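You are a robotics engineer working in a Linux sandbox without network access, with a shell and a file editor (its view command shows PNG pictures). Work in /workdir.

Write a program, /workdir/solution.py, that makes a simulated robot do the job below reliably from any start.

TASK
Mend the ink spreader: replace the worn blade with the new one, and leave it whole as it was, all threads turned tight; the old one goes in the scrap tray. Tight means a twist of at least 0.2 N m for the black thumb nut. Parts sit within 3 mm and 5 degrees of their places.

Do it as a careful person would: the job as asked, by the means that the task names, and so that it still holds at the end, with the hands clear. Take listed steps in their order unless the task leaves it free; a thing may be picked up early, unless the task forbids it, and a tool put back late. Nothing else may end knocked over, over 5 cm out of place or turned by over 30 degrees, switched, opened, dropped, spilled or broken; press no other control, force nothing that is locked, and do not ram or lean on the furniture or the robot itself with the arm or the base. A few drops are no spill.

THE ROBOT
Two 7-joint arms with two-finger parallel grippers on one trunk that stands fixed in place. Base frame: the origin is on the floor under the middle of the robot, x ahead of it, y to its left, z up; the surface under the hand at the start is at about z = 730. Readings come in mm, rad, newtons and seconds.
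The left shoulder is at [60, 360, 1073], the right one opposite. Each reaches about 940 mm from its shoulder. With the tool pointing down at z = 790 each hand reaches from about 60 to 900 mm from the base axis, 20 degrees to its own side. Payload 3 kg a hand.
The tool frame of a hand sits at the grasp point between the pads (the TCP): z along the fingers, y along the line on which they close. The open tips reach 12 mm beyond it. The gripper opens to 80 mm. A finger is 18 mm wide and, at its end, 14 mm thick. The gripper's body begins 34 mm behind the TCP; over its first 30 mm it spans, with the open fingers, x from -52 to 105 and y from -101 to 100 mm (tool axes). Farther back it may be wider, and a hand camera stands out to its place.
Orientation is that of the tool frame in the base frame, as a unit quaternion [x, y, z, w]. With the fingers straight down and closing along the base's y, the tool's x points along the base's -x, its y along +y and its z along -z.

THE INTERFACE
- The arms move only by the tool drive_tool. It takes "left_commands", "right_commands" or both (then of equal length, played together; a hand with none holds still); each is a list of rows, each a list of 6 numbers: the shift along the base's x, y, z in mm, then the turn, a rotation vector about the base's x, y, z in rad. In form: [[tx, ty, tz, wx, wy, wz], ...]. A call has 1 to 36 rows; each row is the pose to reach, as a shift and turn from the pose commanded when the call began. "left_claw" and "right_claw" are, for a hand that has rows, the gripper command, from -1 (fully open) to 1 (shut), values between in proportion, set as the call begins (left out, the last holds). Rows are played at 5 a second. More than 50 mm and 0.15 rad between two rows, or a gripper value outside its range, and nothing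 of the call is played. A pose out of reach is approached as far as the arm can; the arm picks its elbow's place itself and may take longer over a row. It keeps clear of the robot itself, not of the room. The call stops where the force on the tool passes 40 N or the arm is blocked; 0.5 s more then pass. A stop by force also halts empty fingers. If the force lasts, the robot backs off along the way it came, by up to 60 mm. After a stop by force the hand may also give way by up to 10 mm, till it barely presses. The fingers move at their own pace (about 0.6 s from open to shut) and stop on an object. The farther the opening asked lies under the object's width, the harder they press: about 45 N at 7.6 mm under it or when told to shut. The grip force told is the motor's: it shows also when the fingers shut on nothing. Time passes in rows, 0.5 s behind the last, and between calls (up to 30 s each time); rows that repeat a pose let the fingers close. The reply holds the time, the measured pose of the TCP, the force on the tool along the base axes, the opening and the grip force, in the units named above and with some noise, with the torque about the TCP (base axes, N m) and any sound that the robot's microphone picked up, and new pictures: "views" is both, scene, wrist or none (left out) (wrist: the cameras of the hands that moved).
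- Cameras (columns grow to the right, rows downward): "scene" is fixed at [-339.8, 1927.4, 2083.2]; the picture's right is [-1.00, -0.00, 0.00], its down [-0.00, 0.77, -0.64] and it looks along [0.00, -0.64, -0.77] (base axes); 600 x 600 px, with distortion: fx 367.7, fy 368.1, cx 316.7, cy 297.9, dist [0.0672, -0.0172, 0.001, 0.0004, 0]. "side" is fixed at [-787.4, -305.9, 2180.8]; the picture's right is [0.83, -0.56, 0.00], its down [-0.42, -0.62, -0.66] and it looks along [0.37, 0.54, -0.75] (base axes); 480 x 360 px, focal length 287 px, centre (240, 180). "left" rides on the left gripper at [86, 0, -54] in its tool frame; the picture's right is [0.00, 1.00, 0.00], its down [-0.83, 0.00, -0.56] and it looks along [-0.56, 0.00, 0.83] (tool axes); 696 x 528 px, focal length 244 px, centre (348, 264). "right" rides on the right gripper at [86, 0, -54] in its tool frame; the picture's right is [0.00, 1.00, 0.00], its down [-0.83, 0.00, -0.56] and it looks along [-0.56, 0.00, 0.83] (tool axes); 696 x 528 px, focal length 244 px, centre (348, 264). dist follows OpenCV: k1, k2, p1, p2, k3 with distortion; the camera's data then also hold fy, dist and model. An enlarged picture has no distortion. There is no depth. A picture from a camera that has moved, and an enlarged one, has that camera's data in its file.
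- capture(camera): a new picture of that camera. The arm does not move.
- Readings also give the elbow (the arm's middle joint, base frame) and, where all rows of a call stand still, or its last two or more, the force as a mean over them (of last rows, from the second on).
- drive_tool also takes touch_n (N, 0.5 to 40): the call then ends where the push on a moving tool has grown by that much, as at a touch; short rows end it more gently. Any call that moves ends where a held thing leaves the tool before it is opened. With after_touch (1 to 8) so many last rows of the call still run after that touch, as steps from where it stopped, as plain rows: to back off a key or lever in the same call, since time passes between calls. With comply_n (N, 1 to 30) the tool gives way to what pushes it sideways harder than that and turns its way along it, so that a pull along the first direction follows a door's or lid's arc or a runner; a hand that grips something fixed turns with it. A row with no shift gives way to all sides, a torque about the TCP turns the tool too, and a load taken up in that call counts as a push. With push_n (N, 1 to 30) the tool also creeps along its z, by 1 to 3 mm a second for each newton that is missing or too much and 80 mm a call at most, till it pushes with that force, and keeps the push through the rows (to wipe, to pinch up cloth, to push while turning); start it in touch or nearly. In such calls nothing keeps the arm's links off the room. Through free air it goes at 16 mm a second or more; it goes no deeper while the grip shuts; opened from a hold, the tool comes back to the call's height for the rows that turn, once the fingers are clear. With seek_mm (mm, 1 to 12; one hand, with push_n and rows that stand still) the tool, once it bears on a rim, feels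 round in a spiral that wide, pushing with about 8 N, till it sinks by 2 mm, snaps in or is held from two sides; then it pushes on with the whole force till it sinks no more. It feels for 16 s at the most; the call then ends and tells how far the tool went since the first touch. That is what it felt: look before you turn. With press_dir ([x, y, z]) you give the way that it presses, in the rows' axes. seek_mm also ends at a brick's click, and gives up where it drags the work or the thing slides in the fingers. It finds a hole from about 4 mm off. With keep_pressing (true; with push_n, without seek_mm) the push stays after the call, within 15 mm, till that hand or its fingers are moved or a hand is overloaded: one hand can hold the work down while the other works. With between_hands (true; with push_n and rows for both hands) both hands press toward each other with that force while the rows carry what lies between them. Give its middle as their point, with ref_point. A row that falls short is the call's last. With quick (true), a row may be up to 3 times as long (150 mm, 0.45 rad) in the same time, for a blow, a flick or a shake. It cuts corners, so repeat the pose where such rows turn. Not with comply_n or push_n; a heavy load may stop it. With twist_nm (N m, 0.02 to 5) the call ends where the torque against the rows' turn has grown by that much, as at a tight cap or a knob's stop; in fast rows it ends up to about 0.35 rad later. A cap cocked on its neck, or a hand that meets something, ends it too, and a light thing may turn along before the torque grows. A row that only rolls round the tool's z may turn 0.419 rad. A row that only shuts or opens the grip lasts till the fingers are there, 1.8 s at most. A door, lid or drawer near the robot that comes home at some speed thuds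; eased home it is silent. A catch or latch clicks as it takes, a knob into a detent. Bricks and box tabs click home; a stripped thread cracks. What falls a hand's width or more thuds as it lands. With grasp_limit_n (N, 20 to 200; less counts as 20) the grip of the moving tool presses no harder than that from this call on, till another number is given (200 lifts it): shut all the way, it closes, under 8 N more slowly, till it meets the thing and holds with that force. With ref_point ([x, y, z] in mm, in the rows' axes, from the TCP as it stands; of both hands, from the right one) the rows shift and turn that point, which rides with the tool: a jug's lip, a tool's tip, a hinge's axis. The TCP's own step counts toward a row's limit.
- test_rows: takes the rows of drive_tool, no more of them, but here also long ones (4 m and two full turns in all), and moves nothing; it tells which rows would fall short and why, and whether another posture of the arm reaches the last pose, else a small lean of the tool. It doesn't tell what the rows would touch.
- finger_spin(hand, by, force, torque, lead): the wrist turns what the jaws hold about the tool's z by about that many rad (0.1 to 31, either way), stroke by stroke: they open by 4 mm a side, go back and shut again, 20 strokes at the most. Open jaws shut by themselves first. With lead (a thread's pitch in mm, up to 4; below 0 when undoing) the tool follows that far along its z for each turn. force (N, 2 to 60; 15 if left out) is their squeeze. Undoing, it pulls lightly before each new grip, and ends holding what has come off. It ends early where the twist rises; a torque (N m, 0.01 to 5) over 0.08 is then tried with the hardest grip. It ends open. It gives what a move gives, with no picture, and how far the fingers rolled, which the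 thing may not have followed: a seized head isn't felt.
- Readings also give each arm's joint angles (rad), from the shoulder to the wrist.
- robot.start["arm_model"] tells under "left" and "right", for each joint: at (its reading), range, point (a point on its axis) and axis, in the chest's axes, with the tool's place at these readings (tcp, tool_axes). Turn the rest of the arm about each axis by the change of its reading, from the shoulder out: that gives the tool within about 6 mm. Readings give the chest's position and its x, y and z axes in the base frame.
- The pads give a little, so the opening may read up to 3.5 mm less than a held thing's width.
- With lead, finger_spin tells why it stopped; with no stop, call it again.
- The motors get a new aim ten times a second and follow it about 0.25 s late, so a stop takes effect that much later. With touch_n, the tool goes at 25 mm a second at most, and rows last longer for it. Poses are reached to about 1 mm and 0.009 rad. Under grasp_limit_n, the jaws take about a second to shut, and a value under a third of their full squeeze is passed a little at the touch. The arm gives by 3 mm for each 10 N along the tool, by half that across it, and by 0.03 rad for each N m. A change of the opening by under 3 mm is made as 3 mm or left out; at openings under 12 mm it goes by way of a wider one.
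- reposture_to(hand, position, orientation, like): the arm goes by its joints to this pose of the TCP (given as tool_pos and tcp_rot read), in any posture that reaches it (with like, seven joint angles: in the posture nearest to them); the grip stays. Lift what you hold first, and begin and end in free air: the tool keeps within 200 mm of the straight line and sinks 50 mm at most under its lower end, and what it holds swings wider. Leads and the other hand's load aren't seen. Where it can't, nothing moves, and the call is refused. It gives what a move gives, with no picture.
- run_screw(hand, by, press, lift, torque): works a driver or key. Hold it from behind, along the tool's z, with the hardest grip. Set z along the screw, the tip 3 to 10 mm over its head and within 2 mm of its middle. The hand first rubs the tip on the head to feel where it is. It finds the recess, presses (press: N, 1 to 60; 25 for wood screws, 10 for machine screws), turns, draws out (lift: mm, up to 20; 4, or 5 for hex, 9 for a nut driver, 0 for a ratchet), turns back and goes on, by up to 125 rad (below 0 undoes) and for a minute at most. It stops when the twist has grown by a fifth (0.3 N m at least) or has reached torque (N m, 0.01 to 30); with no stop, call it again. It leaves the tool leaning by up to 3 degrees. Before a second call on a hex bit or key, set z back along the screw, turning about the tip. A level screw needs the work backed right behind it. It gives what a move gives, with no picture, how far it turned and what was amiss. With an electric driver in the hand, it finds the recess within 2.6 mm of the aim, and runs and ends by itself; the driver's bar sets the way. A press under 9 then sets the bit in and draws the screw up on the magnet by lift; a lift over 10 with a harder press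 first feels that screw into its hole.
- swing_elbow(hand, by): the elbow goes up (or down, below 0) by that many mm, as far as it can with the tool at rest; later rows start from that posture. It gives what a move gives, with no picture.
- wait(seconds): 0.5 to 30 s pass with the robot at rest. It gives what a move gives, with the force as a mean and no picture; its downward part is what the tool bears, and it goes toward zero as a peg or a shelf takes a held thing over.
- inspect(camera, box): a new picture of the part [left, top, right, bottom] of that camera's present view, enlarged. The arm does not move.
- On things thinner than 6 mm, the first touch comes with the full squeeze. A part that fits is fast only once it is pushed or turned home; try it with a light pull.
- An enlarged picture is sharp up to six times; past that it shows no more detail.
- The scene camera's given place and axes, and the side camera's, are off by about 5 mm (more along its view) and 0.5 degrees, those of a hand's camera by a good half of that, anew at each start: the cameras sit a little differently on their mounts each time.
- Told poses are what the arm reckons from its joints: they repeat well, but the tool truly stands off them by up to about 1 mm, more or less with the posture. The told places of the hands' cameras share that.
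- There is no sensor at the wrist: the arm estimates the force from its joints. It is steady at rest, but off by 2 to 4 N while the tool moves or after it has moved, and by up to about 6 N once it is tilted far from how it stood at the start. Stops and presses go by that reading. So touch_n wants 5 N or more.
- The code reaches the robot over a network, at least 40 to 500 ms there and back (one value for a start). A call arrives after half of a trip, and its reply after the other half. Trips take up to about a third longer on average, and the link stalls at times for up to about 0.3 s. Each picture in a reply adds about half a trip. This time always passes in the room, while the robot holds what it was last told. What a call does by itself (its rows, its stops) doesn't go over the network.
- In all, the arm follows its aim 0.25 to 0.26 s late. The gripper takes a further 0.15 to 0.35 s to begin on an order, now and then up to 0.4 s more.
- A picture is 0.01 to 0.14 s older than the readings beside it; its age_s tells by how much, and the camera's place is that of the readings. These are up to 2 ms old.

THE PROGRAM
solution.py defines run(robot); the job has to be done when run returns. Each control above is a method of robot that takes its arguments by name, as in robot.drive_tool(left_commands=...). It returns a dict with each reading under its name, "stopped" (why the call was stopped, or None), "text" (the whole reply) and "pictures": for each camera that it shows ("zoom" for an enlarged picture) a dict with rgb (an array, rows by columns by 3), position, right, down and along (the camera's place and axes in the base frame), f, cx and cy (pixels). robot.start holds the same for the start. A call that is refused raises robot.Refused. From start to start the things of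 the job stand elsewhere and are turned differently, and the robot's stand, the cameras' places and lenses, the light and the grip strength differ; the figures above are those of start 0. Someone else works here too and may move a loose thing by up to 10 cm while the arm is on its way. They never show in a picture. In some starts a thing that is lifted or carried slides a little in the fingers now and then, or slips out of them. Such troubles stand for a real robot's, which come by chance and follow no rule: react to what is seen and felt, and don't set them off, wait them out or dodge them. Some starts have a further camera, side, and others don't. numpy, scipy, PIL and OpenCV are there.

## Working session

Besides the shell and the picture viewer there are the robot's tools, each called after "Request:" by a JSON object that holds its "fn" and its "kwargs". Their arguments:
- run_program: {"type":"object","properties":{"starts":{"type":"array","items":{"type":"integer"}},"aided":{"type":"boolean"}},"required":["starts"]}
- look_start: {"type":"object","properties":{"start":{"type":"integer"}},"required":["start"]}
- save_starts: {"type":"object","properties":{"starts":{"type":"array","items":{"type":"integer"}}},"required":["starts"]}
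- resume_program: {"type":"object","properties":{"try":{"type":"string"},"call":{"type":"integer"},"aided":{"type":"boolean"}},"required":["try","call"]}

Start 0 reads:
t: 0.0
left_tool_pos: [488.9, 325.0, 1052.4]
left_tcp_rot: [-0.003, 1.0, -0.001, 0.001]
left_contact_force: [0.0, 0.0, 0.0]
left_wrist_torque: [0.0, 0.0, 0.0]
left_grip_width: 80.0
left_grasp_force: 0.1
left_joint angles: [-0.012, -0.333, 0.089, 2.478, 0.037, 0.995, 0.058]
left_elbow: [33.9, 352.2, 1398.0]
right_tool_pos: [538.4, -105.4, 1033.9]
right_tcp_rot: [-0.001, 1.0, 0.0, 0.0]
right_contact_force: [0.0, 0.0, 0.0]
right_wrist_torque: [0.0, 0.0, 0.0]
right_grip_width: 80.0
right_grasp_force: 0.0
right_joint angles: [0.415, 0.021, 0.073, 2.142, -0.002, 0.979, 0.489]
right_elbow: [138.9, -317.9, 1387.1]
chest position: [0.0, 0.1, 1073.1]
chest axes: [[1.0, 0.0004, 0.0], [-0.0004, 1.0, 0.0], [0.0, 0.0, 1.0]]
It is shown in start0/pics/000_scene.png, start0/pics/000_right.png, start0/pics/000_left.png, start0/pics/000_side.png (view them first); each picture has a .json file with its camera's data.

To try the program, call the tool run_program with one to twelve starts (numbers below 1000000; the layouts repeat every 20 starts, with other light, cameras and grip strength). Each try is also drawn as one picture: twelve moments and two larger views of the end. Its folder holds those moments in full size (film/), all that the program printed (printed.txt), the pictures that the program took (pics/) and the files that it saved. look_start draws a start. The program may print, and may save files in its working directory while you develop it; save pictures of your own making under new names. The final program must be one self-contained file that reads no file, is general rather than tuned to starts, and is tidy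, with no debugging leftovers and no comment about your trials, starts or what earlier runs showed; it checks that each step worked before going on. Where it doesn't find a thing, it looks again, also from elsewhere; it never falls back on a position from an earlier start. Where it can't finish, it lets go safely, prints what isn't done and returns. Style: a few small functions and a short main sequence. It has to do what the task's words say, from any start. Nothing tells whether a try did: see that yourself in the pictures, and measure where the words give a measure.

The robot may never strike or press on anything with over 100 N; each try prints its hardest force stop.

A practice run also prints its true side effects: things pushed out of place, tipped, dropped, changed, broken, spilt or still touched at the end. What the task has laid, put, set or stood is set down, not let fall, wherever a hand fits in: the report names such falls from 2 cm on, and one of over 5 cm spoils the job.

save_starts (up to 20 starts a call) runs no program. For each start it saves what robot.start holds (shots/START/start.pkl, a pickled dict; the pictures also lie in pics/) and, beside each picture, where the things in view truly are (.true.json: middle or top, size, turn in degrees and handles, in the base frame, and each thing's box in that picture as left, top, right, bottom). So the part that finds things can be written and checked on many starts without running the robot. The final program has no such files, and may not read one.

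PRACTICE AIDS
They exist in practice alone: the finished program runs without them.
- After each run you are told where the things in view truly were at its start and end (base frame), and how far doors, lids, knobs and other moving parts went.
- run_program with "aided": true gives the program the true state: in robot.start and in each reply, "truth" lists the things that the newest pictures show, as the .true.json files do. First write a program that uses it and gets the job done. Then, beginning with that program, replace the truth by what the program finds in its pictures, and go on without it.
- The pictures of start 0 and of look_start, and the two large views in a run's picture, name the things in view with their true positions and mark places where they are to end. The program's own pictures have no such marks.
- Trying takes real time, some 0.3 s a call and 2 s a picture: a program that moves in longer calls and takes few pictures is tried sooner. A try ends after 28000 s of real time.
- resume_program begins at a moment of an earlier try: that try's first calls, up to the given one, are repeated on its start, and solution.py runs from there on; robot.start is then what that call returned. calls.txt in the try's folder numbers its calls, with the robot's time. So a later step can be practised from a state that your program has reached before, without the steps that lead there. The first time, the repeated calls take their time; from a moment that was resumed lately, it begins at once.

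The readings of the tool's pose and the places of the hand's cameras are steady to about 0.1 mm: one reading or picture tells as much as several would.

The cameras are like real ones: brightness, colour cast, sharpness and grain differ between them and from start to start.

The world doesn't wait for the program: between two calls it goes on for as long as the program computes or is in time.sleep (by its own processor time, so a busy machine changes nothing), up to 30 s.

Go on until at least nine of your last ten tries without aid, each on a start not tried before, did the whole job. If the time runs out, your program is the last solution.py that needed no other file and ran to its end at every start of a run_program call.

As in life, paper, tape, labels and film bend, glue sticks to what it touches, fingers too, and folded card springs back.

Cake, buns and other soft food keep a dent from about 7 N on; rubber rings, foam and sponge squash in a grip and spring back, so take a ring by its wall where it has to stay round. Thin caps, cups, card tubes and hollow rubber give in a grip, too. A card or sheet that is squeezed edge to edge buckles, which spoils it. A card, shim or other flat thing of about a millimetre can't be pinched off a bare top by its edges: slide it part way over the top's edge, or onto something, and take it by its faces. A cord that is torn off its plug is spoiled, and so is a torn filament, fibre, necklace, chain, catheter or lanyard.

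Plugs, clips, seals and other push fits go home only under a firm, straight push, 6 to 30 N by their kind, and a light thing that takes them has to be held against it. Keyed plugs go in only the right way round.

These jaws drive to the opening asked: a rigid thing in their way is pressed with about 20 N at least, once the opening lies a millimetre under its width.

```bash
cd /workdir; ls -laR . | head -50; cat start0/pics/*.json; nproc; python3 -c "import cv2, scipy, numpy; print(cv2.__version__, scipy.__version__, numpy.__version__)"
```

```text
.:
total 16
drwxr-xr-x  4 agent agent 4096 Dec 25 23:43 .
drwxr-xr-x 22 root  root  4096 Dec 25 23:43 ..
drwxr-xr-x  2 agent agent 4096 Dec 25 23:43 pics
drwxr-xr-x  3 agent agent 4096 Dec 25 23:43 start0

./pics:
total 8
drwxr-xr-x 2 agent agent 4096 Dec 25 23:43 .
drwxr-xr-x 4 agent agent 4096 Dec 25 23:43 ..

./start0:
total 12
drwxr-xr-x 3 agent agent 4096 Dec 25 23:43 .
drwxr-xr-x 4 agent agent 4096 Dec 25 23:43 ..
drwxr-xr-x 2 agent agent 4096 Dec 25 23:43 pics

./start0/pics:
total 1872
drwxr-xr-x 2 agent agent   4096 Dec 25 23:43 .
drwxr-xr-x 3 agent agent   4096 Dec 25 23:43 ..
-rw-r--r-- 1 agent agent    194 Jan  1  1970 000_left.json
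-rw-r--r-- 1 agent agent 536353 Jan  1  1970 000_left.png
-rw-r--r-- 1 agent agent    195 Jan  1  1970 000_right.json
-rw-r--r-- 1 agent agent 436326 Jan  1  1970 000_right.png
-rw-r--r-- 1 agent agent    273 Jan  1  1970 000_scene.json
-rw-r--r-- 1 agent agent 595460 Jan  1  1970 000_scene.png
-rw-r--r-- 1 agent agent    198 Jan  1  1970 000_side.json
-rw-r--r-- 1 agent agent 315923 Jan  1  1970 000_side.png
{"position": [401.6, 325.2, 1106.3], "right": [-0.0059, 1.0, -0.0026], "down": [0.8253, 0.0064, 0.5648], "along": [0.5648, 0.0013, -0.8253], "f": 243.7, "cx": 348.0, "cy": 264.0, "age_s": 0.041}{"position": [452.4, -104.9, 1088.8], "right": [-0.0018, 1.0, -0.0008], "down": [0.8265, 0.0019, 0.5629], "along": [0.5629, 0.0003, -0.8265], "f": 243.7, "cx": 348.0, "cy": 264.0, "age_s": 0.023}{"position": [-339.8, 1927.4, 2083.2], "right": [-1.0, -0.0038, 0.0], "down": [-0.0029, 0.7713, -0.6364], "along": [0.0024, -0.6364, -0.7713], "f": 367.7, "cx": 316.7, "cy": 297.9, "fy": 368.1, "dist": [0.0672, -0.0172, 0.001, 0.0004, 0], "model": "radial", "age_s": 0.031}{"position": [-787.4, -305.9, 2180.8], "right": [0.8252, -0.5648, 0.0], "down": [-0.4244, -0.6201, -0.6598], "along": [0.3727, 0.5445, -0.7514], "f": 287.3, "cx": 240.0, "cy": 180.0, "age_s": 0.037}2
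4.12.0 1.16.1 2.3.5
```

View /workdir/start0/pics/000_scene.png

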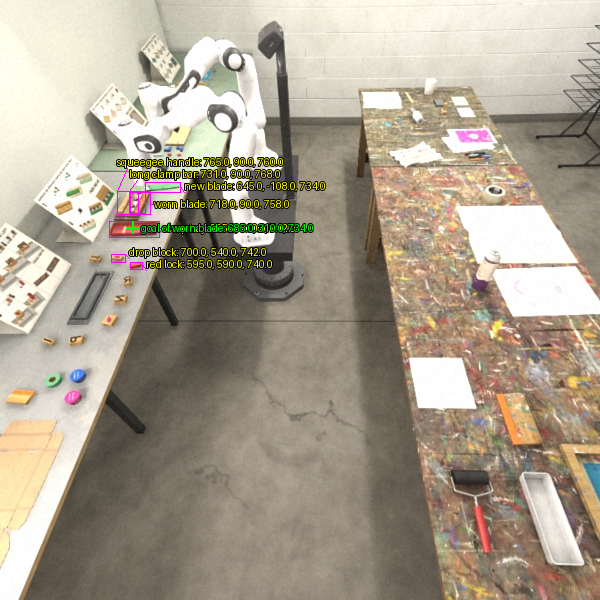

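View /workdir/start0/pics/000_right.png

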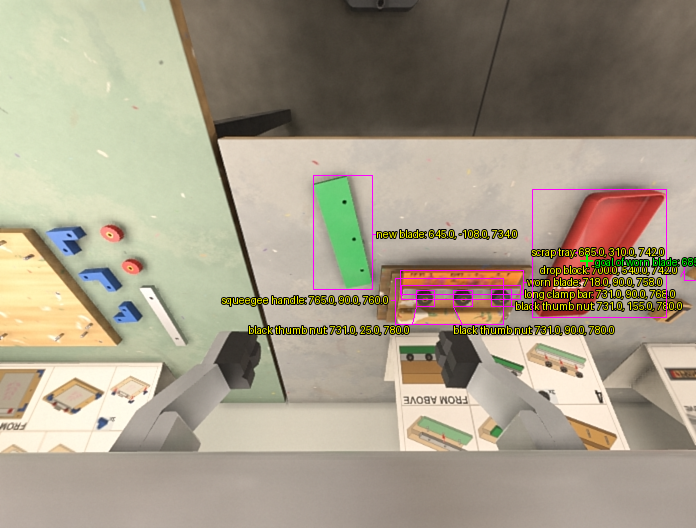

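View /workdir/start0/pics/000_left.png

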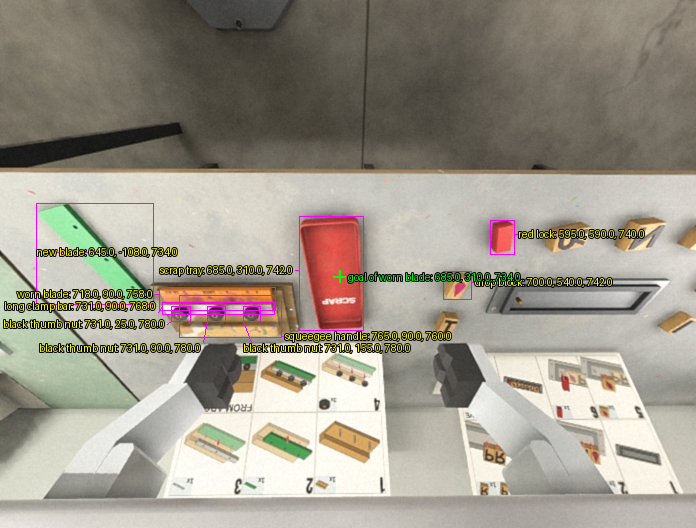

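View /workdir/start0/pics/000_side.png

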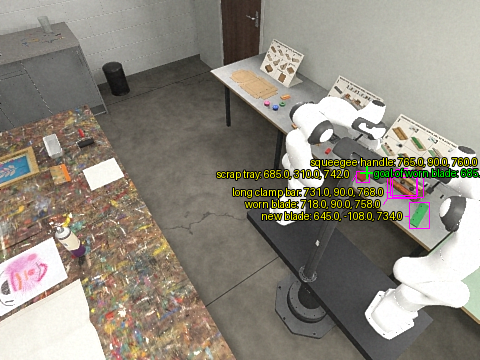

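Request:
{"fn": "save_starts", "kwargs": {"starts": [0,1,2,3,4,5,6,7,8,9,10,11,12,13,14,15,16,17,18,19]}}

```text
shots/0: start.pkl, pics/000_scene.true.json, pics/000_right.true.json, pics/000_left.true.json, pics/000_side.true.json
shots/1: start.pkl, pics/000_scene.true.json, pics/000_right.true.json, pics/000_left.true.json, pics/000_side.true.json
shots/2: start.pkl, pics/000_scene.true.json, pics/000_right.true.json, pics/000_left.true.json, pics/000_side.true.json
shots/3: start.pkl, pics/000_scene.true.json, pics/000_right.true.json, pics/000_left.true.json, pics/000_side.true.json
shots/4: start.pkl, pics/000_scene.true.json, pics/000_right.true.json, pics/000_left.true.json, pics/000_side.true.json
shots/5: start.pkl, pics/000_scene.true.json, pics/000_right.true.json, pics/000_left.true.json, pics/000_side.true.json
shots/6: start.pkl, pics/000_scene.true.json, pics/000_right.true.json, pics/000_left.true.json, pics/000_side.true.json
shots/7: start.pkl, pics/000_scene.true.json, pics/000_right.true.json, pics/000_left.true.json, pics/000_side.true.json
shots/8: start.pkl, pics/000_scene.true.json, pics/000_right.true.json, pics/000_left.true.json, pics/000_side.true.json
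shots/9: start.pkl, pics/000_scene.true.json, pics/000_right.true.json, pics/000_left.true.json, pics/000_side.true.json
shots/10: start.pkl, pics/000_scene.true.json, pics/000_right.true.json, pics/000_left.true.json, pics/000_side.true.json
shots/11: start.pkl, pics/000_scene.true.json, pics/000_right.true.json, pics/000_left.true.json, pics/000_side.true.json
shots/12: start.pkl, pics/000_scene.true.json, pics/000_right.true.json, pics/000_left.true.json, pics/000_side.true.json
shots/13: start.pkl, pics/000_scene.true.json, pics/000_right.true.json, pics/000_left.true.json, pics/000_side.true.json
shots/14: start.pkl, pics/000_scene.true.json, pics/000_right.true.json, pics/000_left.true.json, pics/000_side.true.json
shots/15: start.pkl, pics/000_scene.true.json, pics/000_right.true.json, pics/000_left.true.json, pics/000_side.true.json
shots/16: start.pkl, pics/000_scene.true.json, pics/000_right.true.json, pics/000_left.true.json, pics/000_side.true.json
shots/17: start.pkl, pics/000_scene.true.json, pics/000_right.true.json, pics/000_left.true.json, pics/000_side.true.json
shots/18: start.pkl, pics/000_scene.true.json, pics/000_right.true.json, pics/000_left.true.json, pics/000_side.true.json
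shots/19: start.pkl, pics/000_scene.true.json, pics/000_right.true.json, pics/000_left.true.json, pics/000_side.true.json
```

```bash
cd /workdir; ls shots/0 shots/0/pics; cat shots/0/pics/000_right.true.json; echo; python3 -c "
import pickle
s=pickle.load(open('shots/0/start.pkl','rb'))
for k,v in s.items():
    if k=='pictures':
        for c,p in v.items(): print(c,{a:(b if a!='rgb' else b.shape) for a,b in p.items()})
    else: print(k,repr(v))
"
```

```text
shots/0:
pics
start.pkl

shots/0/pics:
000_left.json
000_left.png
000_left.true.json
000_right.json
000_right.png
000_right.true.json
000_scene.json
000_scene.png
000_scene.true.json
000_side.json
000_side.png
000_side.true.json
{"time_s": 0.0, "things": [{"name": "new blade", "centre": [645.0, -108.0, 734.0], "size": [200.0, 50.0, 9.0], "yaw": 14.0, "tilt": 0, "foot_top_z": [730.0, 739.0], "box": [313, 175, 372, 289]}, {"name": "long clamp bar", "centre": [731.0, 90.0, 768.0], "size": [200.0, 22.0, 10.0], "yaw": -90.0, "tilt": 0, "foot_top_z": [763.0, 773.0], "box": [401, 285, 520, 299]}, {"name": "black thumb nut", "centre": [731.0, 155.0, 780.0], "size": [28.0, 28.0, 15.0], "yaw": -90.0, "tilt": 0, "foot_top_z": [773.0, 788.0], "box": [491, 289, 511, 306]}, {"name": "black thumb nut", "centre": [731.0, 90.0, 780.0], "size": [28.0, 28.0, 15.0], "yaw": -90.0, "tilt": 0, "foot_top_z": [773.0, 788.0], "box": [453, 290, 472, 306]}, {"name": "black thumb nut", "centre": [731.0, 25.0, 780.0], "size": [28.0, 28.0, 15.0], "yaw": -90.0, "tilt": 0, "foot_top_z": [773.0, 788.0], "box": [416, 290, 434, 306]}, {"name": "worn blade", "centre": [718.0, 90.0, 758.0], "size": [200.0, 50.0, 9.0], "yaw": -90.0, "tilt": 0, "foot_top_z": [754.0, 763.0], "box": [400, 270, 523, 294]}, {"name": "blade scrap", "top": [685.0, 310.0, 734.0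], "size": [89.0, 239.0], "yaw": -86.0}, {"name": "scrap tray", "centre": [685.0, 310.0, 742.0], "size": [95.0, 245.0, 25.0], "yaw": -86.0, "tilt": 0, "foot_top_z": [730.0, 755.0], "box": [532, 189, 666, 317]}, {"name": "squeegee handle", "centre": [765.0, 90.0, 760.0], "size": [200.0, 100.0, 37.0], "yaw": -90.0, "tilt": 0, "foot_top_z": [742.0, 779.0], "box": [395, 278, 503, 324]}, {"name": "red lock", "centre": [595.0, 590.0, 740.0], "size": [24.0, 50.0, 21.0], "yaw": -75.0, "tilt": 0, "foot_top_z": [730.0, 750.0]}, {"name": "drop block", "centre": [700.0, 540.0, 742.0], "size": [27.0, 50.0, 23.0], "yaw": -100.0, "tilt": 0, "foot_top_z": [730.0, 753.0], "box": [684, 265, 696, 280]}]}
stopped None
text 't: 0.0\nleft_tool_pos: [488.9, 325.0, 1052.4]\nleft_tcp_rot: [-0.003, 1.0, -0.001, 0.001]\nleft_contact_force: [0.0, 0.0, 0.0]\nleft_wrist_torque: [0.0, 0.0, 0.0]\nleft_grip_width: 80.0\nleft_grasp_force: 0.1\nleft_joint angles: [-0.012, -0.333, 0.089, 2.478, 0.037, 0.995, 0.058]\nleft_elbow: [33.9, 352.2, 1398.0]\nright_tool_pos: [538.4, -105.4, 1033.9]\nright_tcp_rot: [-0.001, 1.0, 0.0, 0.0]\nright_contact_force: [0.0, 0.0, 0.0]\nright_wrist_torque: [0.0, 0.0, 0.0]\nright_grip_width: 80.0\nright_grasp_force: 0.0\nright_joint angles: [0.415, 0.021, 0.073, 2.142, -0.002, 0.979, 0.489]\nright_elbow: [138.9, -317.9, 1387.1]\nchest position: [0.0, 0.1, 1073.1]\nchest axes: [[1.0, 0.0004, 0.0], [-0.0004, 1.0, 0.0], [0.0, 0.0, 1.0]]'
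t 0.0
left_tool_pos [488.9, 325.0, 1052.4]
left_tcp_rot [-0.003, 1.0, -0.001, 0.001]
left_contact_force [0.0, 0.0, 0.0]
left_wrist_torque [0.0, 0.0, 0.0]
left_grip_width 80.0
left_grasp_force 0.1
left_joint angles [-0.012, -0.333, 0.089, 2.478, 0.037, 0.995, 0.058]
left_elbow [33.9, 352.2, 1398.0]
right_tool_pos [538.4, -105.4, 1033.9]
right_tcp_rot [-0.001, 1.0, 0.0, 0.0]
right_contact_force [0.0, 0.0, 0.0]
right_wrist_torque [0.0, 0.0, 0.0]
right_grip_width 80.0
right_grasp_force 0.0
right_joint angles [0.415, 0.021, 0.073, 2.142, -0.002, 0.979, 0.489]
right_elbow [138.9, -317.9, 1387.1]
chest position [0.0, 0.1, 1073.1]
chest axes [[1.0, 0.0004, 0.0], [-0.0004, 1.0, 0.0], [0.0, 0.0, 1.0]]
scene {'position': array([-339.8, 1927.4, 2083.2]), 'right': array([-1.    , -0.0038,  0.    ]), 'down': array([-0.0029,  0.7713, -0.6364]), 'along': array([ 0.0024, -0.6364, -0.7713]), 'f': 367.7, 'cx': 316.7, 'cy': 297.9, 'fy': 368.1, 'dist': array([ 0.0672, -0.0172,  0.001 ,  0.0004,  0.    ]), 'model': 'radial', 'age_s': 0.031, 'rgb': (600, 600, 3)}
right {'position': array([ 452.4, -104.9, 1088.8]), 'right': array([-1.8e-03,  1.0e+00, -8.0e-04]), 'down': array([0.8265, 0.0019, 0.5629]), 'along': array([ 5.629e-01,  3.000e-04, -8.265e-01]), 'f': 243.7, 'cx': 348.0, 'cy': 264.0, 'age_s': 0.023, 'rgb': (528, 696, 3)}
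left {'position': array([ 401.6,  325.2, 1106.3]), 'right': array([-0.0059,  1.    , -0.0026]), 'down': array([0.8253, 0.0064, 0.5648]), 'along': array([ 0.5648,  0.0013, -0.8253]), 'f': 243.7, 'cx': 348.0, 'cy': 264.0, 'age_s': 0.041, 'rgb': (528, 696, 3)}
side {'position': array([-787.4, -305.9, 2180.8]), 'right': array([ 0.8252, -0.5648,  0.    ]), 'down': array([-0.4244, -0.6201, -0.6598]), 'along': array([ 0.3727,  0.5445, -0.7514]), 'f': 287.3, 'cx': 240.0, 'cy': 180.0, 'age_s': 0.037, 'rgb': (360, 480, 3)}
arm_model {'left': {'at': [-0.01187, -0.33423, 0.08936, 2.47819, 0.037, 0.99484, 0.05777], 'range': [[-2.86234, 2.86234], [-1.72788, 1.72788], [-2.86234, 2.86234], [0.10472, 3.03687], [-2.86234, 2.86234], [-0.57596, 3.12414], [-3.64774, 2.07694]], 'point': [[60.0, 360.0, 0.0], [60.0, 360.0, 0.0], [-43.6, 358.8, 298.5], [34.1, 352.3, 325.5], [400.6, 329.8, 186.1], [400.6, 329.8, 186.1], [488.6, 325.0, 79.3]], 'axis': [[0.0, 0.0, -1.0], [-0.0118, 0.9999, 0.0], [0.328, 0.0039, -0.9447], [0.0725, 0.9969, 0.0292], [-0.8384, 0.045, 0.5432], [0.0525, 0.9986, -0.0018], [-0.0017, 0.0019, 1.0]], 'slides': [False, False, False, False, False, False, False], 'tcp': [488.8, 324.8, -20.7], 'tool_axes': [[-1.0, -0.0053, -0.0017], [-0.0053, 1.0, -0.0019], [0.0017, -0.0019, -1.0]]}, 'right': {'at': [0.41556, 0.02182, 0.07365, 2.14222, -0.00209, 0.97843, 0.48922], 'range': [[-2.86234, 2.86234], [-1.72788, 1.72788], [-2.86234, 2.86234], [0.10472, 3.03687], [-2.86234, 2.86234], [-0.57596, 3.12414], [-3.64774, 2.07694]], 'point': [[60.0, -360.0, 0.0], [60.0, -360.0, 0.0], [66.3, -357.2, 315.9], [139.1, -318.5, 314.1], [460.8, -147.0, 167.9], [460.8, -147.0, 167.9], [538.4, -105.6, 60.9]], 'axis': [[0.0, 0.0, 1.0], [-0.4036, 0.9149, 0.0], [0.0199, 0.0088, 0.9998], [-0.4698, 0.8828, 0.0016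], [0.7316, 0.3904, -0.5589], [-0.4708, 0.8822, -0.0002], [-0.0006, -0.0005, -1.0]], 'slides': [False, False, False, False, False, False, False], 'tcp': [538.3, -105.7, -39.1], 'tool_axes': [[-1.0, -0.001, 0.0006], [-0.001, 1.0, -0.0005], [-0.0006, -0.0005, -1.0]]}}
```

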